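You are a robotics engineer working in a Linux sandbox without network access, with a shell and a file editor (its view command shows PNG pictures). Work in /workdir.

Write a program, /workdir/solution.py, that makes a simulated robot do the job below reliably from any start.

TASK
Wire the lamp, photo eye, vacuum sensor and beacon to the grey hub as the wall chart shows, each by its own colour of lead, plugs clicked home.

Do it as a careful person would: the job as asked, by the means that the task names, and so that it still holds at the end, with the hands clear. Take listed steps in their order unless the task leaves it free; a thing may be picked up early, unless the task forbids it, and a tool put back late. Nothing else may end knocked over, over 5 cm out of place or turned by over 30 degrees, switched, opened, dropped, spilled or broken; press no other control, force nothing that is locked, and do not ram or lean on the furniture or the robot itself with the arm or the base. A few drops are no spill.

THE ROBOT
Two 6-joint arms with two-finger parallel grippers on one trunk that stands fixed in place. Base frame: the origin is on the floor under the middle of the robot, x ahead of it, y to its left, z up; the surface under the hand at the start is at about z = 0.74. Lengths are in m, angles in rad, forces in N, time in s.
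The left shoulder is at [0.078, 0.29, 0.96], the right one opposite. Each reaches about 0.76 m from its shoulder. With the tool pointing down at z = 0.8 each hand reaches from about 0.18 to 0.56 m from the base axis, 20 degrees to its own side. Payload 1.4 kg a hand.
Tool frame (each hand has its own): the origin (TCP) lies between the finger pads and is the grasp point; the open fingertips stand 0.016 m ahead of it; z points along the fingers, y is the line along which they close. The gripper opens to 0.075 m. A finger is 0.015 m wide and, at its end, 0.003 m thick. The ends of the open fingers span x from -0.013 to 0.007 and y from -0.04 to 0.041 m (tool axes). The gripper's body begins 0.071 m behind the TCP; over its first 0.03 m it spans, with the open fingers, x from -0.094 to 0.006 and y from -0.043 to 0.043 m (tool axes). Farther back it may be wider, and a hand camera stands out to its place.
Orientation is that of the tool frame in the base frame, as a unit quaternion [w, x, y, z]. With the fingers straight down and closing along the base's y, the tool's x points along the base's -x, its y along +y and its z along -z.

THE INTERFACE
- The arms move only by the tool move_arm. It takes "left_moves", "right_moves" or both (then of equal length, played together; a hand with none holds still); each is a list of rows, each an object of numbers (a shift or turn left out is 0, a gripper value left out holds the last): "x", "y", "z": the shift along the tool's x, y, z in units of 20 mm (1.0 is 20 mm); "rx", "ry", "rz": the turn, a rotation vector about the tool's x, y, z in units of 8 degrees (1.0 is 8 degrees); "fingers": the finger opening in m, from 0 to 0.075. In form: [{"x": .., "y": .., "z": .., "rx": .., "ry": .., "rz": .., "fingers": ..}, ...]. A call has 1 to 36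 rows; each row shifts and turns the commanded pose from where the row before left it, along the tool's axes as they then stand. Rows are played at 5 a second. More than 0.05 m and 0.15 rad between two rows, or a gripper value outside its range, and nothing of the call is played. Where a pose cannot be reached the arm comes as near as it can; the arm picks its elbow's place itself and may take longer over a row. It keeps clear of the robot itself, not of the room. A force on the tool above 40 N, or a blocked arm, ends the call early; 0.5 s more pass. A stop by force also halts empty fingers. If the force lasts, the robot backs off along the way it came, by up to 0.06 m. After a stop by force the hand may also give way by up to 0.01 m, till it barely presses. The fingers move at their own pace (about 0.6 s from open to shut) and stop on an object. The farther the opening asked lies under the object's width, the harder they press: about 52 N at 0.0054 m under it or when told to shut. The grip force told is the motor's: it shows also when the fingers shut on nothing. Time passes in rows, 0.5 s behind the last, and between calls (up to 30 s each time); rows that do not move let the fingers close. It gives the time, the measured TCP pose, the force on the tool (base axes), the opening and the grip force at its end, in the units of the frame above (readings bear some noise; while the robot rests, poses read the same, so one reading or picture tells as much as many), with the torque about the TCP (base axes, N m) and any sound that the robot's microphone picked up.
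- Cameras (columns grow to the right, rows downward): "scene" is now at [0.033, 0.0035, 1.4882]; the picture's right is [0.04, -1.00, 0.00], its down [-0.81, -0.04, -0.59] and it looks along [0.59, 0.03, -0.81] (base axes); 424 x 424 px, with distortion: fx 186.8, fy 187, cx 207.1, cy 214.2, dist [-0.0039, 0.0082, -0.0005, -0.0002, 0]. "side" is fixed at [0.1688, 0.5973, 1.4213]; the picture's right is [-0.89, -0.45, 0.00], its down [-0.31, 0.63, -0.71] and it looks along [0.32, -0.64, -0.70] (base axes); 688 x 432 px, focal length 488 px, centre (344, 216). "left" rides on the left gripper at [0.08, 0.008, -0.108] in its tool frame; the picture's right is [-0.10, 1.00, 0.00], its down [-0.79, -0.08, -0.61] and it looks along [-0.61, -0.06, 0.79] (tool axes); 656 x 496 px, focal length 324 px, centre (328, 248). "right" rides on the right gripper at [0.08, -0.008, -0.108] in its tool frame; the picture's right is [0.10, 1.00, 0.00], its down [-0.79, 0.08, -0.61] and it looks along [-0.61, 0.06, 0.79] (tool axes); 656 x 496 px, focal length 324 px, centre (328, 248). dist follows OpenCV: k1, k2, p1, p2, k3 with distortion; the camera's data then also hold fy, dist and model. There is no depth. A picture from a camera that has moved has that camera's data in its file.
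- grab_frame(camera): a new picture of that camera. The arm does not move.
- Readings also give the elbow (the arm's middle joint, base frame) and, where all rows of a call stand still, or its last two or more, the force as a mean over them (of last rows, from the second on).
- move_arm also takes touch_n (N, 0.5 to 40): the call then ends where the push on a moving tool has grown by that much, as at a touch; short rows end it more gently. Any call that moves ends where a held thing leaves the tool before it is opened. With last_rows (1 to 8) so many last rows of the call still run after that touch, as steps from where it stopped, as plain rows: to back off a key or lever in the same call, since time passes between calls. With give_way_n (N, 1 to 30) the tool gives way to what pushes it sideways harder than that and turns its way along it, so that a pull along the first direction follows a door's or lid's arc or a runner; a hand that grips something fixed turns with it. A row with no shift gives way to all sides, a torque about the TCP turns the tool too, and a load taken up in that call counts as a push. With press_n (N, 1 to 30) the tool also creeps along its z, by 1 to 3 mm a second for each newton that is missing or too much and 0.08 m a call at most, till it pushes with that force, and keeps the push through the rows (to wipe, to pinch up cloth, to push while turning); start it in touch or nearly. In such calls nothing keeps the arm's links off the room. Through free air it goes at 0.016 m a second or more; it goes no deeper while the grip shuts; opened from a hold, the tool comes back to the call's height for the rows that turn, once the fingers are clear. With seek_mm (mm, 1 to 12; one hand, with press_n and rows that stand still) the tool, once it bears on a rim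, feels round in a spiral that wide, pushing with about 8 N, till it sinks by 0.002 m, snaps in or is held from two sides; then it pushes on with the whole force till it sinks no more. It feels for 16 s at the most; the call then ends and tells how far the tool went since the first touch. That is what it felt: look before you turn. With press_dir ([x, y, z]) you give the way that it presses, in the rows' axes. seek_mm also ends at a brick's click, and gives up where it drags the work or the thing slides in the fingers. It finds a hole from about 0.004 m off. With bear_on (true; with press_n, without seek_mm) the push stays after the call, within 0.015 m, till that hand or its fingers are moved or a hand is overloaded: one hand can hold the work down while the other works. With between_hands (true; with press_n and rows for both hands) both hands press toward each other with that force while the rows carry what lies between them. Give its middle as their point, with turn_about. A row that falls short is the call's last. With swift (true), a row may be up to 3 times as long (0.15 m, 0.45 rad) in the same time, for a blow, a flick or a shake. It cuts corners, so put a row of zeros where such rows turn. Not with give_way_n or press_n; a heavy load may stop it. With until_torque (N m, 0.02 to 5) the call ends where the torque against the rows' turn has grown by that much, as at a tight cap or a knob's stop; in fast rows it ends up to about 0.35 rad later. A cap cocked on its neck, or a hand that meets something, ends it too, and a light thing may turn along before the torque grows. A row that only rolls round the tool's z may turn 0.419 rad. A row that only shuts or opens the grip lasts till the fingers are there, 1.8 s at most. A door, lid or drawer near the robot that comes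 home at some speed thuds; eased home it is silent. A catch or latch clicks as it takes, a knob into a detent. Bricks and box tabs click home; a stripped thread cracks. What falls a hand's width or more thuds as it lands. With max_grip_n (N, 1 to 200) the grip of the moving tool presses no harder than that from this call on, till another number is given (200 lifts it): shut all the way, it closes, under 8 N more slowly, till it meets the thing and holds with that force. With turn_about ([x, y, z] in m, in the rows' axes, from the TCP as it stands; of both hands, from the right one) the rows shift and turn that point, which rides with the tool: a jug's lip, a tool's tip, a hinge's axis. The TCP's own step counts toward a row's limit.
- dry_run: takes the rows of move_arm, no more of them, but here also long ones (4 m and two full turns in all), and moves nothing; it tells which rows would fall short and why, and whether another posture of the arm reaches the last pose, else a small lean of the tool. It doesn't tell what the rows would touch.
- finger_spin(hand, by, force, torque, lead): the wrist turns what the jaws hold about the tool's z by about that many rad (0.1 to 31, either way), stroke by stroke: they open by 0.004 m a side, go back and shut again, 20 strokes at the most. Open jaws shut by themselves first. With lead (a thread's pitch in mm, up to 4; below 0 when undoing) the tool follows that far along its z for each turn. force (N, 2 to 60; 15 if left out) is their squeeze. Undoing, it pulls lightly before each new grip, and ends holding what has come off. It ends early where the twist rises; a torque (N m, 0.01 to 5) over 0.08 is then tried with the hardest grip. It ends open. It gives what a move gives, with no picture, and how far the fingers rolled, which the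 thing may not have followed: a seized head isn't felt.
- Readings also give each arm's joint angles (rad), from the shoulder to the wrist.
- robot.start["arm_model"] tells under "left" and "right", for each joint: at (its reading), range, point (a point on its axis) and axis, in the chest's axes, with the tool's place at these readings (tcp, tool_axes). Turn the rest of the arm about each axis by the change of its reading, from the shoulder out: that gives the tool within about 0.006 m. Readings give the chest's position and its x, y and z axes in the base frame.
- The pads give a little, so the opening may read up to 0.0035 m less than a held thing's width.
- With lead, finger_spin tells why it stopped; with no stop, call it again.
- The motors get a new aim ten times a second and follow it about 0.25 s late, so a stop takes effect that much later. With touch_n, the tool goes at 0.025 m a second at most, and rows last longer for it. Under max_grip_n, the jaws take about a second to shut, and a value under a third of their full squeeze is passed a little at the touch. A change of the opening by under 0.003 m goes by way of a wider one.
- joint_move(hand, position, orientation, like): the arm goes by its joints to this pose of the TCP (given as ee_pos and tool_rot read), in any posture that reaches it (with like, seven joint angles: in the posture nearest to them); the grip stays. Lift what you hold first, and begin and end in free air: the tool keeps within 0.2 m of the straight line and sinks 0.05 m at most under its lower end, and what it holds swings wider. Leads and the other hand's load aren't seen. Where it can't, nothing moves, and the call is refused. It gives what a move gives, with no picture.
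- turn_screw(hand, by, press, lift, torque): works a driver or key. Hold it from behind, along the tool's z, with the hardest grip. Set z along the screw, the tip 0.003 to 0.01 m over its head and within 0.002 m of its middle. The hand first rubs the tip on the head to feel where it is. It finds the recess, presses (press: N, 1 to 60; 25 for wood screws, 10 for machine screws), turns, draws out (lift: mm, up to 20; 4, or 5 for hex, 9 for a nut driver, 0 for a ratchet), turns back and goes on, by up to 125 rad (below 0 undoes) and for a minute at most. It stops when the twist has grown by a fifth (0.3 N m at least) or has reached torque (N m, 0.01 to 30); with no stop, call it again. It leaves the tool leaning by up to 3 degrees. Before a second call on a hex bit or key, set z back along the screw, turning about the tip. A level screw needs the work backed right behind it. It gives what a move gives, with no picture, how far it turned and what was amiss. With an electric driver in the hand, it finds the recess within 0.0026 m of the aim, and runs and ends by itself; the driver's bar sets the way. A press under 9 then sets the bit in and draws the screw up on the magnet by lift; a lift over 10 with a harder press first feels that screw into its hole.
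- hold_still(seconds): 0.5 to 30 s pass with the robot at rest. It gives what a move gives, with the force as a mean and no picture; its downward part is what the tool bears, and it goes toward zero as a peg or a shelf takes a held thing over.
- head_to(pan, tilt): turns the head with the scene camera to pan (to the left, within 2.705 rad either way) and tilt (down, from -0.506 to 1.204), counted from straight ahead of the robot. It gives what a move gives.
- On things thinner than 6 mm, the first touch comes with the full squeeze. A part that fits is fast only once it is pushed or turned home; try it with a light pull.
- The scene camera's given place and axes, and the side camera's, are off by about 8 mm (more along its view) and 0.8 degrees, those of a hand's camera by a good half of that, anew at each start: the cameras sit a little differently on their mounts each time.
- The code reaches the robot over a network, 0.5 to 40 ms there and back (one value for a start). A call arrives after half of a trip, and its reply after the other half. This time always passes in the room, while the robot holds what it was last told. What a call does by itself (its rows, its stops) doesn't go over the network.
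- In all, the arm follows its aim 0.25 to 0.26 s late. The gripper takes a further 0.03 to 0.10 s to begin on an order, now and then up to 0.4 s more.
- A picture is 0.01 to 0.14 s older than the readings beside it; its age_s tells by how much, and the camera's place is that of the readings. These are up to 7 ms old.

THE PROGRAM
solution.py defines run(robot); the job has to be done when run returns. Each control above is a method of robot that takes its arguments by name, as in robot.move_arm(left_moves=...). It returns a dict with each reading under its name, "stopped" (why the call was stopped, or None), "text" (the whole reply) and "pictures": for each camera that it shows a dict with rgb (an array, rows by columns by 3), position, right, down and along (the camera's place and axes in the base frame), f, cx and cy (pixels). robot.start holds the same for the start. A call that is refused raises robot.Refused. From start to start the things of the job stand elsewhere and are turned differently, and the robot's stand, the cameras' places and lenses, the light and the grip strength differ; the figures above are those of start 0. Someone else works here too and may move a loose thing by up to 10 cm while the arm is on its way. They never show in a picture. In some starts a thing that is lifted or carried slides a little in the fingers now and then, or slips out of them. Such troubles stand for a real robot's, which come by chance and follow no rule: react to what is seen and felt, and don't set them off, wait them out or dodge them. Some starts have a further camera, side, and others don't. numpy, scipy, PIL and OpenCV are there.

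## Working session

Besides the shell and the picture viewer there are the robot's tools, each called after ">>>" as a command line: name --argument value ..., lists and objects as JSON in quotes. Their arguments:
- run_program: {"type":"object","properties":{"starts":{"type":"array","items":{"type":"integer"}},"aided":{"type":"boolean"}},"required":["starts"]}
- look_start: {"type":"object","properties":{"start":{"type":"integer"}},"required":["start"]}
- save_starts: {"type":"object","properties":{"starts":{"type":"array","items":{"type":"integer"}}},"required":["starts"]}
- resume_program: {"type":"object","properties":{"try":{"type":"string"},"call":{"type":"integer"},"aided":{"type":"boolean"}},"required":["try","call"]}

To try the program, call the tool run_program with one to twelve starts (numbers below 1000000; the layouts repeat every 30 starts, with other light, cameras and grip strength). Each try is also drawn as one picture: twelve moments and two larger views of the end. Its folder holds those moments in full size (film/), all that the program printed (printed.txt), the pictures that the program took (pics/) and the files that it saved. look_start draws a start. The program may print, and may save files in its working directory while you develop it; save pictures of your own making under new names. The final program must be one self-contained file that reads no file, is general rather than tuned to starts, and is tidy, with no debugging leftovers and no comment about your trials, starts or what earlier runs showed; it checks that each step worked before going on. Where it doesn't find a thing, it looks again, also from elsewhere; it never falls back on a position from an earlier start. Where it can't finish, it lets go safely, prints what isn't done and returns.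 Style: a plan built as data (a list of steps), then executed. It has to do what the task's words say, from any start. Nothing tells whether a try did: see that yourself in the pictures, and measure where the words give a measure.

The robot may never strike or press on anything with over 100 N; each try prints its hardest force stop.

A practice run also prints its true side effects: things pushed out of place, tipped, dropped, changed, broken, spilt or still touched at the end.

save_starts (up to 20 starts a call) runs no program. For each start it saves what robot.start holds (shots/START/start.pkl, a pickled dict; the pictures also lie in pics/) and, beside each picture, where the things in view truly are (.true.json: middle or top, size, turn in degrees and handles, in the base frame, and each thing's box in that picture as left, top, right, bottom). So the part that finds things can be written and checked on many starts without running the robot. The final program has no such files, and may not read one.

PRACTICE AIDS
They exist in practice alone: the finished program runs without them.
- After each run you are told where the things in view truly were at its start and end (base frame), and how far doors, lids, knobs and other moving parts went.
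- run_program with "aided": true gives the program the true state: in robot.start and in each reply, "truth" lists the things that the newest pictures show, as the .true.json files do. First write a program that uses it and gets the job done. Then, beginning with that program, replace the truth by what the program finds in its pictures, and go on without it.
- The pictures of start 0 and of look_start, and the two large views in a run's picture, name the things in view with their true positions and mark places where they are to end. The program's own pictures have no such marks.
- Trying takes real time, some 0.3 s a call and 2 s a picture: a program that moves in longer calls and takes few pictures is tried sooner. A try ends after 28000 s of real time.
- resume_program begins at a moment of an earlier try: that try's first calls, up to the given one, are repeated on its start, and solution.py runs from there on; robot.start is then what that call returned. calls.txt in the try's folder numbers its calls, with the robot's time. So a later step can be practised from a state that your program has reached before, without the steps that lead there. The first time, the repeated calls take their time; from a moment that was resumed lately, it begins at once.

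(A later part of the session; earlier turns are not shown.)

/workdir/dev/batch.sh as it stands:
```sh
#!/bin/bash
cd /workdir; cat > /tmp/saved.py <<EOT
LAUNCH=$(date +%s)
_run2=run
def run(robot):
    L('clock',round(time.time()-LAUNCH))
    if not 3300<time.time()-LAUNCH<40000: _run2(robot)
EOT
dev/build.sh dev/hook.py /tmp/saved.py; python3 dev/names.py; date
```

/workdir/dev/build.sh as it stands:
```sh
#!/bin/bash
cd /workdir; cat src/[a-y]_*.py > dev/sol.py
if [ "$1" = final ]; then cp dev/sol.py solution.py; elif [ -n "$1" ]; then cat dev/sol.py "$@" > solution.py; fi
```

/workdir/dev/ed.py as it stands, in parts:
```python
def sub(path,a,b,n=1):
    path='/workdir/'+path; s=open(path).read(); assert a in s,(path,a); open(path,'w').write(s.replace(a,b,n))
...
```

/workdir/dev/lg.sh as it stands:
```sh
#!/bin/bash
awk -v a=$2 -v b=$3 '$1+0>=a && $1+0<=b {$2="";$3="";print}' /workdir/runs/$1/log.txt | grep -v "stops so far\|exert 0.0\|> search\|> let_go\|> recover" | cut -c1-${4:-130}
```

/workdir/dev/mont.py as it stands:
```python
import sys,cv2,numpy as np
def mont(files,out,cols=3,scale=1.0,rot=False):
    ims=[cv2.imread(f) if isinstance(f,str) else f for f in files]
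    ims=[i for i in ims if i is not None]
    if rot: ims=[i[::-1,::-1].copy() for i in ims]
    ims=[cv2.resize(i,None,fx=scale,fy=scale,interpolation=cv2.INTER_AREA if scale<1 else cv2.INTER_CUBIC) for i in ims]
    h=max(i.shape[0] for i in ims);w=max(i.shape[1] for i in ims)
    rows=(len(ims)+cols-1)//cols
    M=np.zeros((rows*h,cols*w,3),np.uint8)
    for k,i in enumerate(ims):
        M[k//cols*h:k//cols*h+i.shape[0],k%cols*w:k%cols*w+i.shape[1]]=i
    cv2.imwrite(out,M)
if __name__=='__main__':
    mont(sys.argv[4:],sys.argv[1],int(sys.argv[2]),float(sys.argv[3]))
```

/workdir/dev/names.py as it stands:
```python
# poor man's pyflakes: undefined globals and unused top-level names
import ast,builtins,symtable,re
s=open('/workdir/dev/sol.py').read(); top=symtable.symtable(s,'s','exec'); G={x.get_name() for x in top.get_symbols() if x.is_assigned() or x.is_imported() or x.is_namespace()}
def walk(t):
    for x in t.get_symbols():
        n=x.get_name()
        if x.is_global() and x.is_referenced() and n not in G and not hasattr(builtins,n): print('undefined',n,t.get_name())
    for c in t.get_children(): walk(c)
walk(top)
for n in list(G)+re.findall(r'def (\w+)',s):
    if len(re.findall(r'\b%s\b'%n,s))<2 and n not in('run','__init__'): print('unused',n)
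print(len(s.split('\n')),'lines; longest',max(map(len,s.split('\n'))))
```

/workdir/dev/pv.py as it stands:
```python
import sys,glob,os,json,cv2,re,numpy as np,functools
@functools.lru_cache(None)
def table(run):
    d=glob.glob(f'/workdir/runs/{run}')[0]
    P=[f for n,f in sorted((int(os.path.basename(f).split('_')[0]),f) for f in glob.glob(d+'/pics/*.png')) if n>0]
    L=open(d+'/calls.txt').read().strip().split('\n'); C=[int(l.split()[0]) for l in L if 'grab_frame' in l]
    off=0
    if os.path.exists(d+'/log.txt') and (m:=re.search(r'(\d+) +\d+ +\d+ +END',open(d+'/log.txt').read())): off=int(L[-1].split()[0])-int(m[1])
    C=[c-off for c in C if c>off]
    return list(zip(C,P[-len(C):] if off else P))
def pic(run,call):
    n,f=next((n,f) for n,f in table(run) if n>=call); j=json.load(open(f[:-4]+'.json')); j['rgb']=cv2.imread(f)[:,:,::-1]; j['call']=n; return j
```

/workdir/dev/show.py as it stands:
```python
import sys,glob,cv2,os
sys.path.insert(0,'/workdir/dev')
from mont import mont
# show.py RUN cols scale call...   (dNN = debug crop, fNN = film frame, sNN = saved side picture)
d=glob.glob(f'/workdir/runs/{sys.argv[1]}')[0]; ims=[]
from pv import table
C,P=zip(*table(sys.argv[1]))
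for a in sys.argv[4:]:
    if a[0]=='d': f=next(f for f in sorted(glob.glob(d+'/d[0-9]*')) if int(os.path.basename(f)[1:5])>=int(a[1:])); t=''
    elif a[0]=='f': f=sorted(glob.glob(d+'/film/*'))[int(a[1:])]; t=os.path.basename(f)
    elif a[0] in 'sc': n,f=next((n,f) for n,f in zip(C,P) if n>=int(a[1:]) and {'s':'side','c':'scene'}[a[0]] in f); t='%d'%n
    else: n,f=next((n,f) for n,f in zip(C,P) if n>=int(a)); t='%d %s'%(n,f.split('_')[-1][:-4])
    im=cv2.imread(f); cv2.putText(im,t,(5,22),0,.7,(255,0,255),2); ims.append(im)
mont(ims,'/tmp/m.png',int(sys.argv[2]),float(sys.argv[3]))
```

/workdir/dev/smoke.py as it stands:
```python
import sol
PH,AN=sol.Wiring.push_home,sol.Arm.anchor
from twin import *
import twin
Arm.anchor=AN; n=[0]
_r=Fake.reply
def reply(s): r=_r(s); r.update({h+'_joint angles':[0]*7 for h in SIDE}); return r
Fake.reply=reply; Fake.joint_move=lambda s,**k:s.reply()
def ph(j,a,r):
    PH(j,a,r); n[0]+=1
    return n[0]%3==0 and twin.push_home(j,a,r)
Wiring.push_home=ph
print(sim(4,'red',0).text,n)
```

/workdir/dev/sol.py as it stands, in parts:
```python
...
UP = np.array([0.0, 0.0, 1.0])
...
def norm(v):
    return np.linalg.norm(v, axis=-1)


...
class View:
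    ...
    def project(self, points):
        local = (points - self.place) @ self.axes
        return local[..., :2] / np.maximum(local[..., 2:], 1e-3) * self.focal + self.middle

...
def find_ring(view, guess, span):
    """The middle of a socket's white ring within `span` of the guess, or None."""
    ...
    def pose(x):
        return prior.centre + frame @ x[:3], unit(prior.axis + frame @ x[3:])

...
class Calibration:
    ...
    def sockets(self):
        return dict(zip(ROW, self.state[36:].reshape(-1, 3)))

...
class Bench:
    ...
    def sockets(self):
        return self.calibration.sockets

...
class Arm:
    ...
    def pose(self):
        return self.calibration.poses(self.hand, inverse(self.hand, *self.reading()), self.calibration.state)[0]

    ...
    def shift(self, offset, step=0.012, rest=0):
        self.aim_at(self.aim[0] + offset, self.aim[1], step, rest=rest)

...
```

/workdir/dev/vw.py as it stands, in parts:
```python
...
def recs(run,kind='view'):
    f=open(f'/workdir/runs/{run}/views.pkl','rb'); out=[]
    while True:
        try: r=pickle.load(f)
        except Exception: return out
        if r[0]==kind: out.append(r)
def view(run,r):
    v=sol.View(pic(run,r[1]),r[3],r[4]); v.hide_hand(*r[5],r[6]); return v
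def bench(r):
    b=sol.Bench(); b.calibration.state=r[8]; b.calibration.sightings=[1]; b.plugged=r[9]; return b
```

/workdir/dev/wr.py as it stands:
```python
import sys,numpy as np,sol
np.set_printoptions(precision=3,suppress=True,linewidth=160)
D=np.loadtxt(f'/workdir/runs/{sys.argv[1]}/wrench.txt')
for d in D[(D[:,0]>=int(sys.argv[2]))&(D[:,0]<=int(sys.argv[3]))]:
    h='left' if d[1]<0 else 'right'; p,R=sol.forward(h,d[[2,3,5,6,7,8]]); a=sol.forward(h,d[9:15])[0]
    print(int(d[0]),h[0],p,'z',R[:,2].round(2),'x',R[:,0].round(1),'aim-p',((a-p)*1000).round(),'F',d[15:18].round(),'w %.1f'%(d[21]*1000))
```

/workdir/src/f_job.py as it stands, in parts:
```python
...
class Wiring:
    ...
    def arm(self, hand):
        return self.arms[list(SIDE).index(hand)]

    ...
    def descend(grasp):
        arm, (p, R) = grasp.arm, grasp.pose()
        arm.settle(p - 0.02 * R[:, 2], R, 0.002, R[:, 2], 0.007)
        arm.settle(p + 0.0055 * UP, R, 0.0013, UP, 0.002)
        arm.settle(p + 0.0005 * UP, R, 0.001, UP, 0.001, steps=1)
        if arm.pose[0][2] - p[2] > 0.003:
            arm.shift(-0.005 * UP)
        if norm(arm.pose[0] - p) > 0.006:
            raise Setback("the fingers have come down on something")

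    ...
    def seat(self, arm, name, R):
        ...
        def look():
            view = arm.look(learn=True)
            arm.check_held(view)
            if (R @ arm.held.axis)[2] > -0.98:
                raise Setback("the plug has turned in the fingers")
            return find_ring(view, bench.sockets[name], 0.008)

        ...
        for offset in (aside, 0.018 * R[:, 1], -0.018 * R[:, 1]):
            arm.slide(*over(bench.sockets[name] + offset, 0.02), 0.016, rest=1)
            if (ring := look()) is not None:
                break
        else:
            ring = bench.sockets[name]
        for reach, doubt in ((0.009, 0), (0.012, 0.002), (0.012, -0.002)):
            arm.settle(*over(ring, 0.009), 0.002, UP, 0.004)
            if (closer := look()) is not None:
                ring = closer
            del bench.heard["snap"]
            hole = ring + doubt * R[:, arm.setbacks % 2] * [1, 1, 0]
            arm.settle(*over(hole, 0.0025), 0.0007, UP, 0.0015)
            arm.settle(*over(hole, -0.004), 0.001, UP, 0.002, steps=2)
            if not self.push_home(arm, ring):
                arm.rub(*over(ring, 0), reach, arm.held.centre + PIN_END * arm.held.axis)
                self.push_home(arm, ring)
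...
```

View /tmp/m.png

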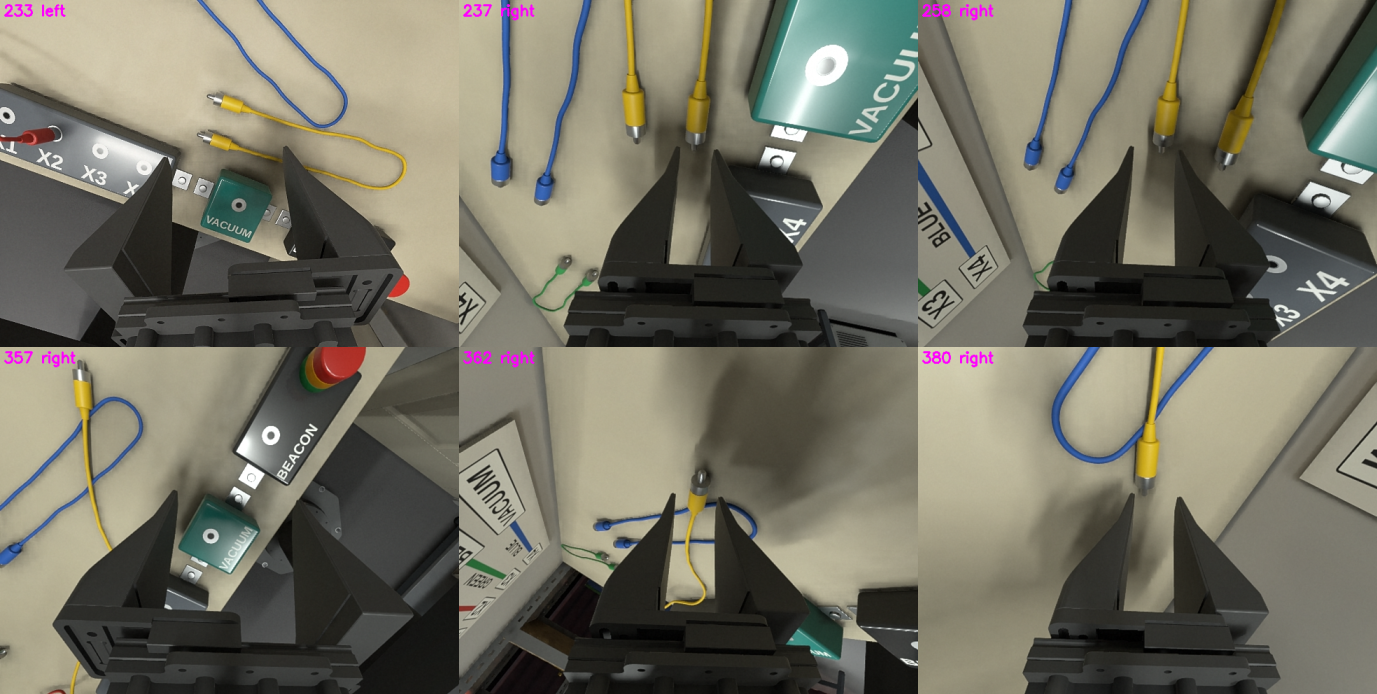

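```bash
cd /workdir/dev; cat > e.py <<'E'
from ed import *
f='src/f_job.py'
sub(f,'''        if arm.pose[0][2] - p[2] > 0.003:
            arm.shift(-0.005 * UP)
        if norm(arm.pose[0] - p) > 0.006:''','''        while arm.pose[0][2] - p[2] > 0.003 and arm.lag < 0.014:
            arm.shift(-0.005 * UP)
        if norm(arm.pose[0] - p) > 0.006 + 0.007 * abs(grasp.roll):''')
E
python3 e.py; cd ..; sed -n 272,312p runs/045_start220/log.txt | cut -c1-5,18-120 | grep -v "exert 0.0"; sed -n 452,520p runs/045_start220/log.txt | cut -c1-5,18-120 | grep -v "exert 0.0"
```

```text
 508      exert -27.0 F [ 0.8  0.  25.5] pin [-3.7 -0.5 -2.2] tilt 1.3
 511      anchor left lag 13.3 moved [ 1.  -0.1  3.9] 
 512      fit share 0.94 moved [-0.5  0.   2.1]  
 512      held left a 1.0 s -2.5 off 1.9 w 12.9
 517      exert -11.0 F [0.6 0.  9.2] pin [-4.  -0.4  6.3] tilt 0.7
 518      exert -20.0 F [ 1.  -0.7 17.2] pin [-2.5 -0.8 -0.3] tilt 0.6
 519      exert -27.0 F [ 0.5  0.1 26. ] pin [-4.4 -0.8 -2.6] tilt 1.1
 522      rub F [-1.4  0.2  4.1] pin [-1.8 -1.   2.1]
 523      exert -11.0 F [ 1.9  0.1 11.7] pin [-1.9 -0.7  1.3] tilt 0.6
 524      exert -20.0 F [ 2.5  0.1 19.5] pin [-2.2 -0.7 -0.1] tilt 0.7
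 525      exert -27.0 F [ 1.7 -0.1 25. ] pin [-4.9 -0.4 -2.5] tilt 0.9
 528      anchor left lag 8.0 moved [ 0.5  0.4 -0.3] 
 530      fit share 0.94 moved [-0.2 -0.1  1.8]  
 530      held left a 0.7 s -2.8 off 2.1 w 12.9
 535      exert -11.0 F [ 1.1  0.2 10.6] pin [ 2.  -1.6  5.8] tilt 0.1
 536      exert -20.0 F [ 2.2  0.4 19.7] pin [ 1.2 -1.5  4.3] tilt 0.1
 537      exert -27.0 F [ 1.2  0.4 22.7] pin [-2.2 -1.4 -2.2] tilt 0.9
 540      rub F [-1.8  0.2  2.6] pin [-1.3 -0.8  1.6]
 541      exert -11.0 F [ 2.4 -0.4 11.4] pin [-1.5 -0.5  0.5] tilt 0.7
 542      exert -20.0 F [ 0.8 -0.3 19.1] pin [-2.  -0.3 -0.7] tilt 0.7
 543      exert -27.0 F [ 0.6 -0.3 26. ] pin [-4.  -0.2 -3.1] tilt 0.8
 546      anchor left lag 8.9 moved [ 0.2  0.3 -0.6] 
setba does not click home in eye
 546    > recover
 547    > put_down left {'eye': 0.8}
 549      > let_go left
 552    > pick yellow {'eye': 0.8}
 552      > search yellow
 555        seen ybb [ 0.498 -0.02   0.744] yaw 159 
 558      fit share 0.93 moved [-1.6 -2.8 -1.9]  
 558      grasp left cost 5.1 s 3.0 open 27 a 115 roll 0 [ 0.496 -0.022  0.742]
 561      fit share 0.77 moved [1.6 1.1 0.9]  
 565      grip left w 12.9 F [-2.4  1.9  1.1] at [ 0.49  -0.018  0.755] z [ 0.39 -0.14 -0.91]
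 567      fit share 0.38 moved [-0.3 -0.1  0. ]  
 567      fit share 0.44 moved [-0.3 -0.2  0.5]  SLID
 567      held left a 114.4 s 4.2 off 2.0 w 12.9
 820      fit share 0.75 moved [ 0.4 -1.5 -1.4]  
 822      fit share 0.82 moved [-0.3 -5.  -0.6]  
 833      grip right w 13.3 F [-0.4 -0.2 -0.2] at [0.531 0.07  0.915] z [ 0.52  0.44 -0.73]
 836    > seat right X3 .
 840      fit share 1.00 moved [-0.9  0.3  1. ]  
 840      held right a -27.2 s -2.1 off 4.5 w 12.9
 843      fit share 1.00 moved [-0.9  0.3  1. ]  
 843      held right a -27.4 s -2.2 off 4.5 w 12.9
 849      exert -11.0 F [-0.8  0.7 10. ] pin [-6.7 -3.7  8.6] tilt 1.0
 850      exert -20.0 F [-3.4 -1.5 18.2] pin [-7.1 -5.7  7. ] tilt 3.5
 853      rub F [-1.4 -1.4  5.5] pin [-6.6 -6.2  9. ]
 854      exert -11.0 F [-1.   1.2 10.1] pin [-7.1 -6.8  8.3] tilt 2.2
 855      exert -20.0 F [-2.4  0.6 17.7] pin [-7.5 -8.   7. ] tilt 4.8
 858      anchor right lag 12.0 moved [ 0.2 -0.2  0.5] 
 861      fit share 1.00 moved [-0.9  0.2  1. ]  
 861      held right a -27.5 s -2.2 off 4.5 w 12.9
 865      exert -11.0 F [-1.5 -0.8 10. ] pin [-6.7 -2.7  8. ] tilt 1.2
 866      exert -20.0 F [-2.9  0.5 19. ] pin [-7.2 -3.8  6.9] tilt 3.5
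 869      rub F [-0.9 -0.3  4.5] pin [-6.5 -2.7  8.9]
 870      exert -11.0 F [-1.8 -0.1 10.3] pin [-7.  -3.4  8.1] tilt 2.4
 871      exert -20.0 F [-3.4 -0.3 18.1] pin [-7.5 -5.   6.8] tilt 4.9
 874      anchor right lag 12.8 moved [-0.3  0.3  0. ] 
 877      fit share 1.00 moved [-0.9  0.2  0.8]  
 877      held right a -27.4 s -2.4 off 4.4 w 12.9
 885      exert -11.0 F [-1.7 -1.1 10.2] pin [-9.8 -2.4  8.1] tilt 1.0
 886      exert -20.0 F [-4.1 -1.7 19.3] pin [-10.2  -3.9   6.6] tilt 4.0
 889      rub F [-0.8 -0.7  4.4] pin [-8.4 -2.3  8.9]
 890      exert -11.0 F [-0.9 -0.   9.7] pin [-9.  -3.   8.3] tilt 2.0
 891      exert -20.0 F [-2.5 -0.4 18.3] pin [-9.7 -4.4  6.7] tilt 4.5
 894      anchor right lag 13.8 moved [-0.4  0.3  0. ] 
setba does not click home in X3
 894    > recover
 895    > put_down right {'X3': 0}
 897      > let_go right
 900    > pick green {'X3': 0}
 900      > search green
 902        seen g [ 0.513 -0.186  0.751] yaw 25 
 904      fit share 0.92 moved [ 2.6 -1.4 -4.2]  
 904      grasp right cost 4.4 s 17.5 open 27 a -90 roll -24 [ 0.515 -0.187  0.747]
 907      fit share 0.95 moved [-0.4  1.9  7.8]  
 918      grip right w 13.3 F [0.1 0.2 1.7] at [ 0.529 -0.176  0.759] z [ 0.14 -0.38 -0.91]
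 920      fit share 1.00 moved [4.9 1.8 0.5]  
 920      held right a -66.7 s 12.8 off -0.7 w 13.3
 920    > put_down right {'X3': 0}
setbat hand is held back
 922    > recover
 923      TEXT ['right hand out of reach, approached as far as the arm can: row 2 (row 2: joint 4 at its end
 923    > put_down right {'X3': 0}
 924      anchor right lag 15.8 moved [-3.7 -1.4 -8.3] 
 926      > let_go right
 929    > pick green {'X3': 0}
 929      > search green
 931        seen g [ 0.502 -0.201  0.749] yaw -55 
 931      grasp right cost 0.4 s 17.5 open 27 a -105 roll 8 [ 0.502 -0.201  0.749]
 934      fit share 1.00 moved [ 0.6  1.4 -0.9]  
 938      grip right w 13.3 F [ 0.6 -0.3  0.5] at [ 0.514 -0.216  0.76 ] z [-0.04  0.29 -0.96]
 940      fit share 1.00 moved [-0.2 -0.1 -0.2]  
 940      held right a -103.9 s 17.7 off -2.5 w 13.3
 940    > pass_over right [-0.034  0.881  1.018  1.142  0.932  1.323] -0.002 0.000 [0.966 0.259 0.   ]
 942      fit share 1.00 moved [-0.2  0.1 -0.2]  
 942      held right a -103.9 s 17.8 off -2.6 w 13.3
 946      fit share 0.91 moved [-2.   4.7 -4.7]  
 954      grip left w 12.6 F [ 0.7 -0.   1.2] at [ 0.538 -0.146  0.918] z [ 0.27 -0.9  -0.34]
```

```bash
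cd /workdir/dev; python3 show.py 045_start220 3 0.8 490 512 530 840 843 861
```

```text
(no output)
```

View /tmp/m.png

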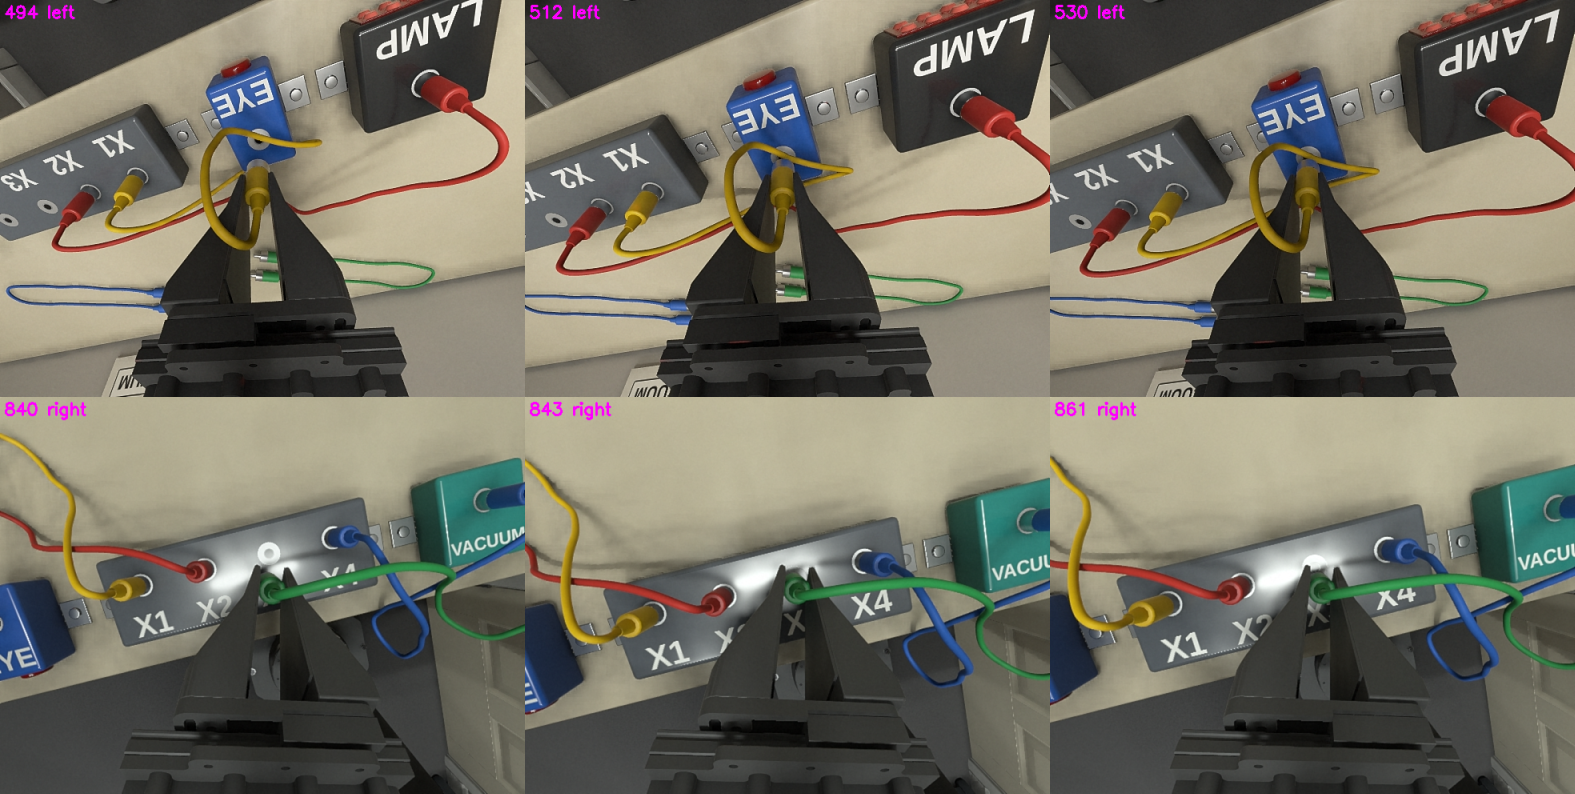

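```bash
cd /workdir/dev; cat vw.py; grep -n "def find_ring" -B32 -A42 ../src/b_vision.py
```

```text
import sys,pickle,numpy as np
sys.path.insert(0,'/workdir/dev')
from pv import pic
import sol
def recs(run,kind='view'):
    f=open(f'/workdir/runs/{run}/views.pkl','rb'); out=[]
    while True:
        try: r=pickle.load(f)
        except Exception: return out
        if r[0]==kind: out.append(r)
def view(run,r):
    v=sol.View(pic(run,r[1]),r[3],r[4]); v.hide_hand(*r[5],r[6]); return v
def bench(r):
    b=sol.Bench(); b.calibration.state=r[8]; b.calibration.sightings=[1]; b.plugged=r[9]; return b
154-    for reach in (40, 25, 15, 8, 4, 3):
155-        mount(x)
156-        found = []
157-        for view, points, tangents in views:
158-            pixels, normals = view.normals(points, tangents)
159-            edges, strength = find_edges(view.shade["dark"], pixels, normals, reach)
160-            found.append((view, points, edges, normals * (strength > 2)[:, None]))
161-        x = refine(misfit, x, 4)
162-    rest = misfit(x)[:-6]
163-    return (place + x[:3], turn(x[3:]) @ axes), np.mean((abs(rest) < 2) & (rest != 0))
164-
165-
166-def ring_spots(view):
167-    """Pixels where a bright disc has a dark hole in its middle."""
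168-    spots = []
169-    for level in range(60, 230, 12):
170-        bright = (view.shade["white"] > level).astype(np.uint8)
171-        contours, tree = cv2.findContours(bright, cv2.RETR_CCOMP, cv2.CHAIN_APPROX_NONE)
172-        for index, hole in enumerate(contours):
173-            parent = tree[0, index, 3]
174-            if parent < 0 or len(hole) < 8 or not 20 < len(contours[parent]) < 250:
175-                continue
176-            middle, size, _ = cv2.fitEllipse(contours[parent])
177-            area = cv2.contourArea(contours[parent])
178-            if (abs(area - np.pi * size[0] * size[1] / 4) < 0.04 * area
179-                    and norm(hole[:, 0].mean(0) - middle) < 0.08 * max(size)
180-                    and 0.06 * area < cv2.contourArea(hole) < 0.4 * area
181-                    and all(norm(spot - middle) > 4 for spot in spots)):
182-                spots.append(np.array(middle))
183-    return np.reshape(spots, (-1, 2))
184-
185-
186:def find_ring(view, guess, span):
187-    """The middle of a socket's white ring within `span` of the guess, or None."""
188-    if view.shows(guess + RING_RADIUS * CIRCLE).mean() < 0.5 or unit(view.place - guess)[2] < 0.35:
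189-        return None
190-    white = view.shade["white"]
191-    steps = np.arange(-span, span + 1e-4, 0.001)
192-    tries = guess + np.transpose(grid(steps, steps, [0]))
193-    inner, outer = (sample(white, view.project(tries[:, None] + (RING_RADIUS + d) * CIRCLE)) for d in (-0.001, 0.001))
194-    start = centre = tries[np.tanh(5 * (inner - outer) / (inner + outer + 10)).mean(1).argmax()]
195-
196-    def misfit(x):
197-        return np.r_[4 * dot(view.project(x + RING_RADIUS * CIRCLE) - edges, normals)[good], (x - start) / 0.006]
198-
199-    for reach in (3, 2):
200-        pixels, normals = view.normals(centre + RING_RADIUS * CIRCLE, np.cross(UP, CIRCLE))
201-        edges, strength = find_edges(white, pixels, normals, reach)
202-        good = (strength > max(2, 0.3 * np.median(strength))) & (sample(view.free, edges, 0) > 0)
203-        centre = refine(misfit, centre, 3)
204-    if (abs(misfit(centre)[:-3]) < 2).sum() < 0.55 * len(CIRCLE) or norm(centre - start) > 0.07 * norm(view.place - start):
205-        return None
206-    return view.on_level(view.project(centre), guess[2])
207-
208-
209-def plug_outline(view, centre, axis):
210-    """Pixels on the outline of the coloured part of plugs, with their outward normals."""
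211-    along, share, rim = PLUG_SAMPLES
212-    centre, axis = centre[..., None, :], axis[..., None, :]
213-    ahead = dot(view.place - centre, axis)
214-    toward = view.place - centre - axis * ahead[..., None]
215-    limb = np.arccos(BODY_RADIUS / np.maximum(norm(toward), BODY_RADIUS))
216-    angle = np.where((rim < 0) & (ahead < -BODY_HALF), np.pi + share * (np.pi - limb), share * limb)[..., None]
217-    radial = np.cos(angle) * unit(toward) + np.sin(angle) * np.cross(axis, unit(toward))
218-    points = centre + along[:, None] * axis + np.interp(along, *PLUG_PROFILE)[:, None] * radial
219-    pixels, normals = view.normals(points, np.where(rim[:, None] == 0, axis, np.cross(axis, radial)))
220-    outward = view.project(points + 1e-4 * np.where(rim[:, None] == 0, radial, rim[:, None] * axis)) - pixels
221-    return pixels, normals * np.sign(dot(normals, outward))[..., None]
222-
223-
224-def plug_covers(view, centre, axis, pixels):
225-    depths = norm(centre - view.place) + np.linspace(-0.035, 0.035, 71)
226-    points = view.place - centre + view.ray(pixels)[:, None] * depths[:, None]
227-    along = points @ axis
228-    return (dot(points, points) - along ** 2 < np.interp(along, *PLUG_PROFILE, left=0, right=0) ** 2).any(1)
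```

```bash
cd /workdir/dev; cat > t1.py <<'E'
from vw import *
run='045_start220'
for r in recs(run):
    if 835<r[1]<895 or r[1]>955:
        v=view(run,r); b=bench(r); s=b.sockets['X3']; x=sol.find_ring(v,s,.008)
        print(r[1],r[2],s.round(4),None if x is None else ((x-s)*1000).round(1), v.project(s).round(), None if x is None else v.project(x).round())
E
python3 t1.py; awk '$1>=836 && $1<=895' ../runs/045_start220/settle.txt; python3 wr.py 045_start220 838 852; python3 show.py 045_start220 3 1 d840 d843 d861
```

```text
840 right [0.4245 0.1142 0.7705] [-0.6  0.4  0. ] [336. 194.] [336. 195.]
843 right [0.4245 0.1141 0.7705] [-7.7 -1.5  0. ] [335. 229.] [340. 242.]
861 right [0.4245 0.1142 0.7705] None [329. 216.] None
877 right [0.4245 0.1142 0.7706] None [326. 216.] None
961 left [0.4246 0.1141 0.7706] [0.4 1.5 0. ] [329. 174.] [332. 174.]
963 left [0.4246 0.1141 0.7706] [0.5 1.6 0. ] [319. 182.] [322. 182.]
976 left [0.4247 0.1141 0.7705] None [ 482. -263.] None
978 left [0.4246 0.1142 0.7706] [ 0.  -1.7  0. ] [322.  94.] [321.  92.]
981 right [0.4246 0.1143 0.7705] None [ 337. -234.] None
840 2 2.0 28.1 1.4 0.0
843 3 0.7 10.7 0.3 -0.5
846 2 21.0 7.0 0.3 -6.1
858 2 2.0 5.8 1.1 3.7
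861 1 0.7 3.7 0.8 -1.5
862 2 21.0 8.0 0.5 -5.7
874 2 2.0 6.7 0.1 3.5
877 5 0.7 3.5 0.6 -0.7
882 2 21.0 7.2 0.2 -5.6
838 r [0.436 0.078 0.854] z [ 0.41 -0.2  -0.89] x [ 0.8 -0.3  0.5] aim-p [-0. -1. -7.] F [-0.  1.  1.] w 12.9
839 r [0.418 0.084 0.836] z [ 0.41 -0.2  -0.89] x [ 0.8 -0.3  0.5] aim-p [-2. -0. -9.] F [ 0.  0. -0.] w 12.9
841 r [0.433 0.076 0.815] z [ 0.4  -0.22 -0.89] x [ 0.9 -0.3  0.4] aim-p [ 3.  2. -4.] F [-3. -5.  0.] w 12.9
842 r [0.437 0.078 0.815] z [ 0.4  -0.21 -0.89] x [ 0.9 -0.3  0.4] aim-p [ 1.  0. -5.] F [-2. -3.  0.] w 12.9
844 r [0.433 0.076 0.809] z [ 0.4  -0.21 -0.89] x [ 0.9 -0.3  0.4] aim-p [-4.  2.  2.] F [2. 4. 0.] w 12.9
845 r [0.431 0.076 0.809] z [ 0.4  -0.21 -0.89] x [ 0.9 -0.3  0.4] aim-p [-7.  1.  2.] F [ 3.  3. -1.] w 12.9
846 r [0.429 0.075 0.81 ] z [ 0.4  -0.21 -0.89] x [ 0.9 -0.3  0.4] aim-p [-7.  1.  2.] F [2. 3. 0.] w 12.9
847 r [0.428 0.075 0.809] z [ 0.4  -0.21 -0.89] x [ 0.9 -0.3  0.4] aim-p [ -8.   0. -10.] F [-0. -3.  1.] w 12.9
848 r [0.428 0.075 0.808] z [ 0.4  -0.21 -0.89] x [ 0.9 -0.3  0.4] aim-p [ -8.   1. -14.] F [-1. -4.  2.] w 12.9
849 r [0.429 0.073 0.807] z [ 0.41 -0.22 -0.89] x [ 0.8 -0.3  0.5] aim-p [-21. -15. -49.] F [-1.  1. 10.] w 12.9
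850 r [0.428 0.073 0.806] z [ 0.44 -0.24 -0.87] x [ 0.8 -0.2  0.5] aim-p [-39. -34. -88.] F [-3. -1. 18.] w 12.9
851 r [0.428 0.072 0.809] z [ 0.45 -0.24 -0.86] x [ 0.8 -0.2  0.5] aim-p [-1.  0. -3.] F [-0.  1.  0.] w 12.9
852 r [0.428 0.072 0.808] z [ 0.42 -0.24 -0.88] x [ 0.8 -0.3  0.5] aim-p [ -8.  -3. -23.] F [-2. -2.  5.] w 12.9
```

View /tmp/m.png

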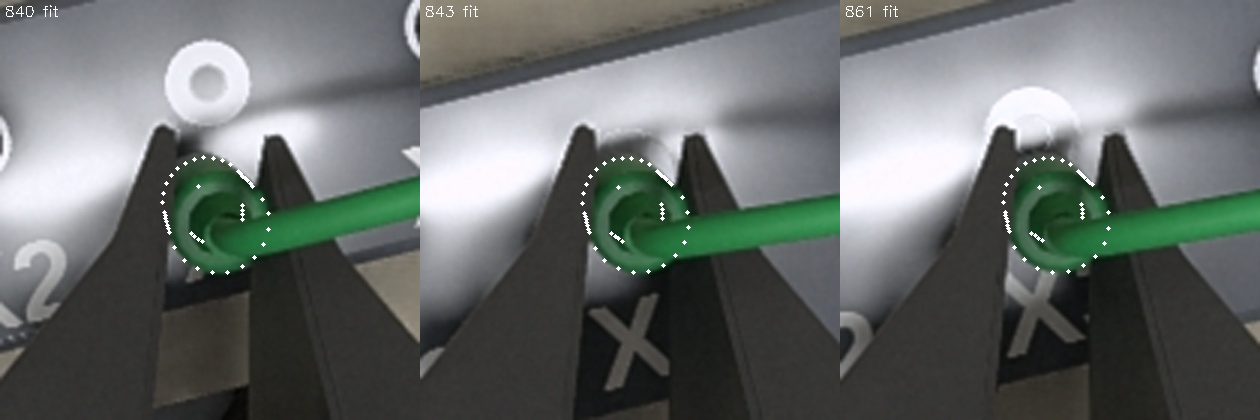

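```bash
cd /workdir/dev; cat > e.py <<'E'
from ed import *
f='src/f_job.py'
sub(f,'''            if (closer := look()) is not None:''','''            if (closer := look()) is not None and norm(closer - ring) < 0.004:''')
E
python3 e.py; cd ..; dev/lg.sh 045_start221 775 834 | grep -v "fit share"; dev/lg.sh 045_start223 362 425 | grep -v "fit share"; dev/lg.sh 045_start227 257 291 | grep -v "fit share"; cd dev; python3 wr.py 045_start223 368 385
```

```text
775   held right a -7.8 s -5.5 off 0.9 w 13.0
780   exert -11.0 F [0.3 0.2 5.3] pin [-2.1 0.8 2.3] tilt 0.5
781   exert -20.0 F [ 0.5 1.4 16.8] pin [-1.8 2. 1. ] tilt 0.5
782   exert -27.0 F [ 1. 2.4 22.8] pin [-1.5 2.8 0.1] tilt 0.6
785   rub F [-2.5 1.6 7.4] pin [-3.8 6.1 1.6]
786   exert -11.0 F [0.9 1.4 8. ] pin [-3.5 7.2 1.6] tilt 1.4
787   exert -20.0 F [ 0.3 1.4 15.6] pin [-4. 8.2 0.9] tilt 1.5
788   exert -27.0 F [ 1.4 1.9 22.3] pin [-4.4 8.4 0.3] tilt 1.4
791   anchor right lag 5.5 moved [-0.1 1.1 -0.3]
794   held right a -7.8 s -5.5 off 0.9 w 13.0
801   exert -11.0 F [-0.1 0.9 5. ] pin [-2.6 1.7 2.2] tilt 1.2
802   exert -20.0 F [ 0.6 1.2 15.7] pin [-2.2 3.3 0.9] tilt 1.5
803   exert -27.0 F [ 1.5 2.6 22.2] pin [-3. 3.5 0.4] tilt 1.4
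806   rub F [-0.2 1.5 6. ] pin [-3.9 6.6 2.2]
807   exert -11.0 F [0.2 1. 8.4] pin [-4. 8.2 1.5] tilt 1.8
808   exert -20.0 F [ 1.2 1.6 15.4] pin [-4.2 8.8 0.8] tilt 2.0
809   exert -27.0 F [ 1.8 1.6 21.4] pin [-5.3 8.6 0.3] tilt 1.9
812   anchor right lag 4.6 moved [ 0. 1.2 -0.4]
815   held right a -7.8 s -5.5 off 0.9 w 13.0
821   exert -11.0 F [0.1 0.3 7.8] pin [-0.4 3.8 1.6] tilt 0.8
822   exert -20.0 F [ 0.9 1.5 17. ] pin [-0.5 4.7 0.7] tilt 1.0
823   exert -27.0 F [ 2. 1.9 21.2] pin [-1.7 4.8 -0.2] tilt 1.0
826   rub F [-2.1 1.5 5.9] pin [-2.9 7.6 1.9]
827   exert -11.0 F [-0.2 0.4 8.8] pin [-3. 9.2 1.6] tilt 1.8
828   exert -20.0 F [ 0.6 0.7 15.7] pin [-3.5 10.5 0.8] tilt 1.9
829   exert -27.0 F [ 1.9 2.4 21.3] pin [-3.7 10. 0.5] tilt 1.8
832   anchor right lag 5.8 moved [ 0. 1.2 -0.4]
833   > put_down right {'beacon': 5}
363   grip right w 14.0 F [-1. -0.5 -0.3] at [ 0.438 -0.015 0.914] z [-0.02 0.95 -0.32]
366   > seat right X4 .
370   held right a -0.1 s -4.4 off 0.5 w 12.8
374   held right a -0.1 s -4.4 off 0.5 w 12.8
378   > seat right X4 .
382   held right a -0.1 s -4.4 off 0.5 w 12.8
386   held right a -0.2 s -3.7 off 1.5 w 12.8
390   > seat right X4 .
394   held right a -0.1 s -3.8 off 1.5 w 12.8
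399   held right a -0.1 s -3.8 off 1.5 w 12.8
403   > put_down right {'X4': 5}
408   > pick blue {'X4': 5}
410   seen ggb [ 0.443 -0.014 0.744] yaw 38
410   grasp left cost 1.0 s 17.5 open 27 a -105 roll -8 [ 0.443 -0.014 0.744]
416   > pick blue {'X4': 5}
418   seen gb [0.5 0.023 0.745] yaw 23
420   grasp left cost 4.0 s 14.5 open 27 a -90 roll -16 [0.501 0.024 0.743]
257   > seat right beacon .
261   held right a -1.3 s -5.6 off -0.1 w 12.9
263   held right a -1.5 s -5.8 off -0.1 w 12.9
272   exert -11.0 F [-0.1 0.3 10.4] pin [3.6 3.5 9. ] tilt 1.0
273   exert -20.0 F [-0.2 0.4 18.1] pin [2.9 3.9 8.8] tilt 0.8
276   rub F [-2.8 1.2 6.2] pin [0.5 6.1 9.3]
277   exert -11.0 F [-0.4 -0. 11.2] pin [-0.5 7.6 9.1] tilt 1.7
278   exert -20.0 F [ 0. 0.3 18.8] pin [-1. 7.8 8.7] tilt 1.7
281   anchor right lag 7.0 moved [ 0.2 0.6 -0.1]
284   held right a -2.0 s -6.4 off 0.3 w 12.9
289   exert -11.0 F [0.7 0.5 8. ] pin [-1. 0.7 4.3] tilt 0.4
290   TEXT ['heard: snap']
290   exert -20.0 F [ 1.2 0.5 10.4] pin [-1.1 0.4 -0.6] tilt 0.4
368 r [ 0.325 -0.104  0.857] z [-0.02  0.04 -1.  ] x [ 0.3 -1.  -0. ] aim-p [-2. -9. -5.] F [1. 2. 2.] w 12.8
369 r [ 0.325 -0.104  0.837] z [-0.02  0.04 -1.  ] x [ 0.3 -1.  -0. ] aim-p [-2. -9. -5.] F [-0.  2.  1.] w 12.8
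371 r [ 0.329 -0.109  0.825] z [-0.01  0.03 -1.  ] x [ 0.3 -1.  -0. ] aim-p [ -6. -15.  -5.] F [0. 1. 1.] w 12.8
372 r [ 0.326 -0.113  0.823] z [-0.02  0.02 -1.  ] x [ 0.3 -1.  -0. ] aim-p [ -7. -16.   2.] F [ 4.  5. -0.] w 12.8
373 r [ 0.325 -0.113  0.825] z [-0.03  0.01 -1.  ] x [ 0.3 -1.  -0. ] aim-p [ -7. -16.  -3.] F [-1.  1. -1.] w 12.8
375 r [ 0.325 -0.114  0.82 ] z [-0.02  0.01 -1.  ] x [ 0.3 -1.  -0. ] aim-p [-11. -19.  -8.] F [-0.  2.  5.] w 12.8
376 r [ 0.325 -0.114  0.82 ] z [-0.02  0.01 -1.  ] x [ 0.3 -1.  -0. ] aim-p [-13. -22. -12.] F [-0.  4.  8.] w 12.8
377 r [ 0.325 -0.111  0.821] z [-0.01  0.02 -1.  ] x [ 0.3 -1.  -0. ] aim-p [ 0. -2. -0.] F [-0.  1.  2.] w 12.8
378 r [ 0.326 -0.109  0.861] z [-0.01  0.02 -1.  ] x [ 0.3 -1.  -0. ] aim-p [-1. -2.  7.] F [-0.  1.  0.] w 12.8
379 r [ 0.327 -0.103  0.905] z [-0.02  0.04 -1.  ] x [ 0.2 -1.  -0. ] aim-p [ -5. -11.   7.] F [-0.  2.  1.] w 12.8
380 r [ 0.323 -0.108  0.857] z [-0.03  0.03 -1.  ] x [ 0.2 -1.  -0. ] aim-p [-0. -6. -4.] F [-1.  0.  1.] w 12.8
381 r [ 0.323 -0.107  0.837] z [-0.02  0.03 -1.  ] x [ 0.2 -1.  -0. ] aim-p [-1. -6. -4.] F [ 1. -0.  1.] w 12.8
383 r [ 0.326 -0.11   0.825] z [-0.02  0.02 -1.  ] x [ 0.2 -1.  -0. ] aim-p [ -2. -11.  -5.] F [1. 1. 1.] w 12.8
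384 r [ 0.326 -0.112  0.822] z [-0.02  0.01 -1.  ] x [ 0.2 -1.  -0. ] aim-p [ -5. -13.  -2.] F [1. 2. 1.] w 12.8
385 r [ 0.326 -0.112  0.823] z [-0.02  0.01 -1.  ] x [ 0.2 -1.  -0. ] aim-p [ -7. -14.  -2.] F [ 1.  2. -1.] w 12.8
```

```bash
cd /workdir/dev; python3 show.py 045_start221 3 0.8 773 775 794; cp /tmp/m.png /tmp/a.png; python3 show.py 045_start223 3 0.8 370 374 410; python3 -c "
import cv2,numpy as np
cv2.imwrite('/tmp/m.png',np.vstack([cv2.imread('/tmp/a.png'),cv2.imread('/tmp/m.png')]))"; cd ..; dev/lg.sh 045_start221 745 775 
```

```text
753   grip left w 13.3 F [-1. 0.6 6.4] at [0.263 0.129 0.758] z [-0.36 0.18 -0.92]
755   fit share 0.70 moved [-3.3 -2.2 -3.6]
755   fit share 0.70 moved [-1.9 -1.2 -1.9] SLID
755   held left a -108.4 s 14.1 off 5.8 w 13.3
755   > pass_over left [-0.033 0.303 1.998 1.067 0.935 1.201] -0.005 -0.140 [-0.966 0.259 0. ]
757   fit share 0.73 moved [-0. 0.1 -5.7]
757   fit share 0.77 moved [-0.2 -0.6 -3.3] SLID
757   held left a -108.5 s 14.0 off 5.5 w 13.0
761   fit share 0.79 moved [ 0.4 -2. -5.9]
764   grip right w 13.0 F [-0.5 -2. 0.5] at [0.32 0.145 0.913] z [ 0.22 0.86 -0.47]
767   > seat right beacon .
771   fit share 0.50 moved [1.1 2.6 0. ]
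771   fit share 0.44 moved [ 0.1 -0.2 0.1] SLID
771   held right a -7.8 s -5.5 off 0.9 w 13.0
775   fit share 0.38 moved [1.2 2.1 2.2]
775   fit share 0.78 moved [ 0.2 -0.2 -0.4] SLID
775   held right a -7.8 s -5.5 off 0.9 w 13.0
```

View /tmp/m.png

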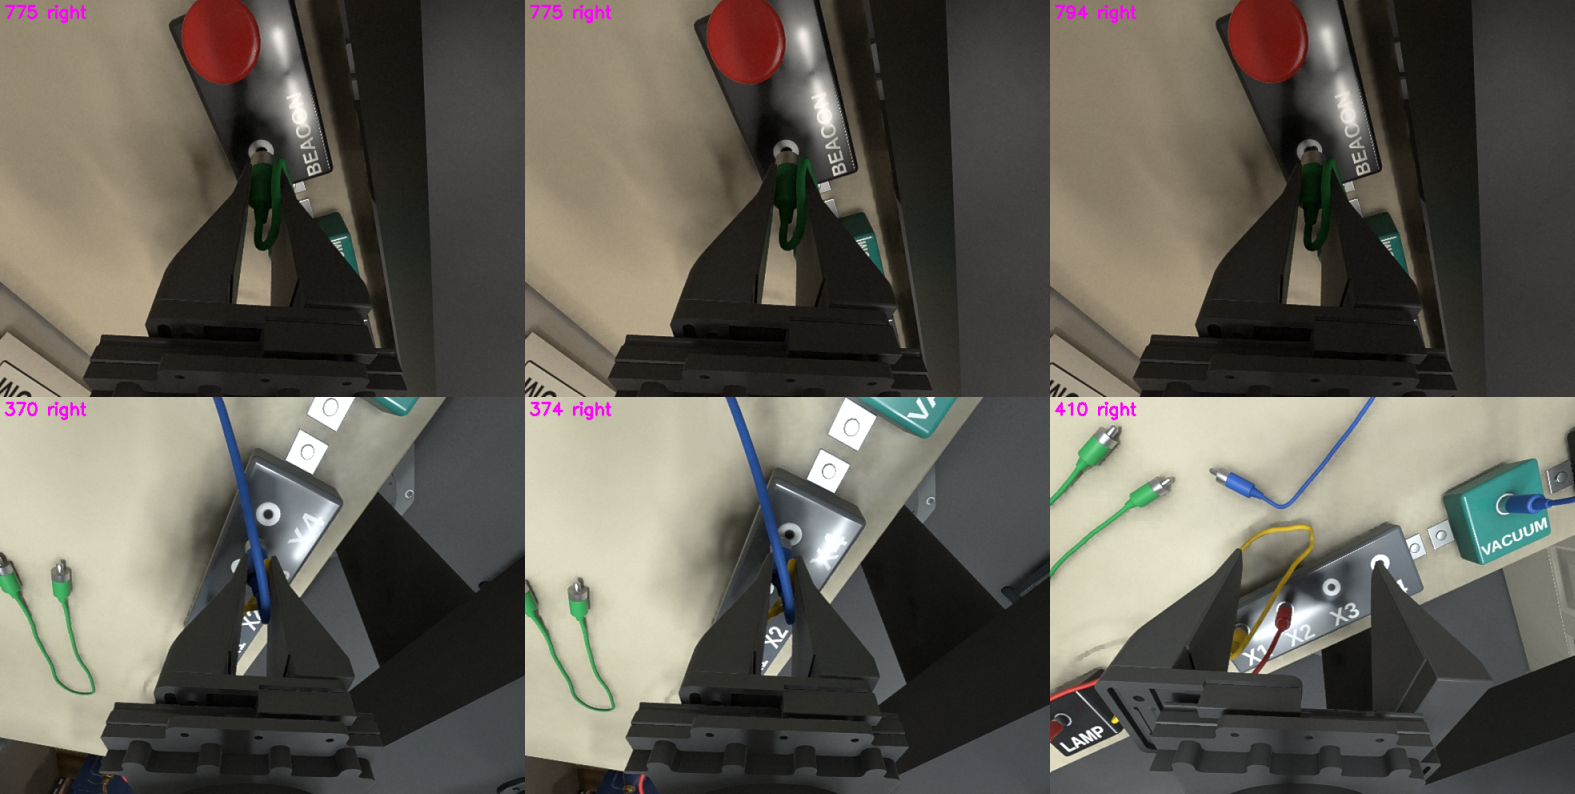

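```bash
cd /workdir; dev/batch.sh; python3 dev/names.py; cd dev; timeout 500 python3 smoke.py | tail -5
```

```text
1996 lines; longest 130
1996 lines; longest 130
 4 red    p0 x 0.269 0l>lamp   a -1  97>  69 c 70 | 1r>X2     a -1 151> 270 c256 S 201| apex  -4 z  -2 near  -7 gap  51 n116 the plug has turned in the fingers; [6]
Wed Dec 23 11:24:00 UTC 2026
```

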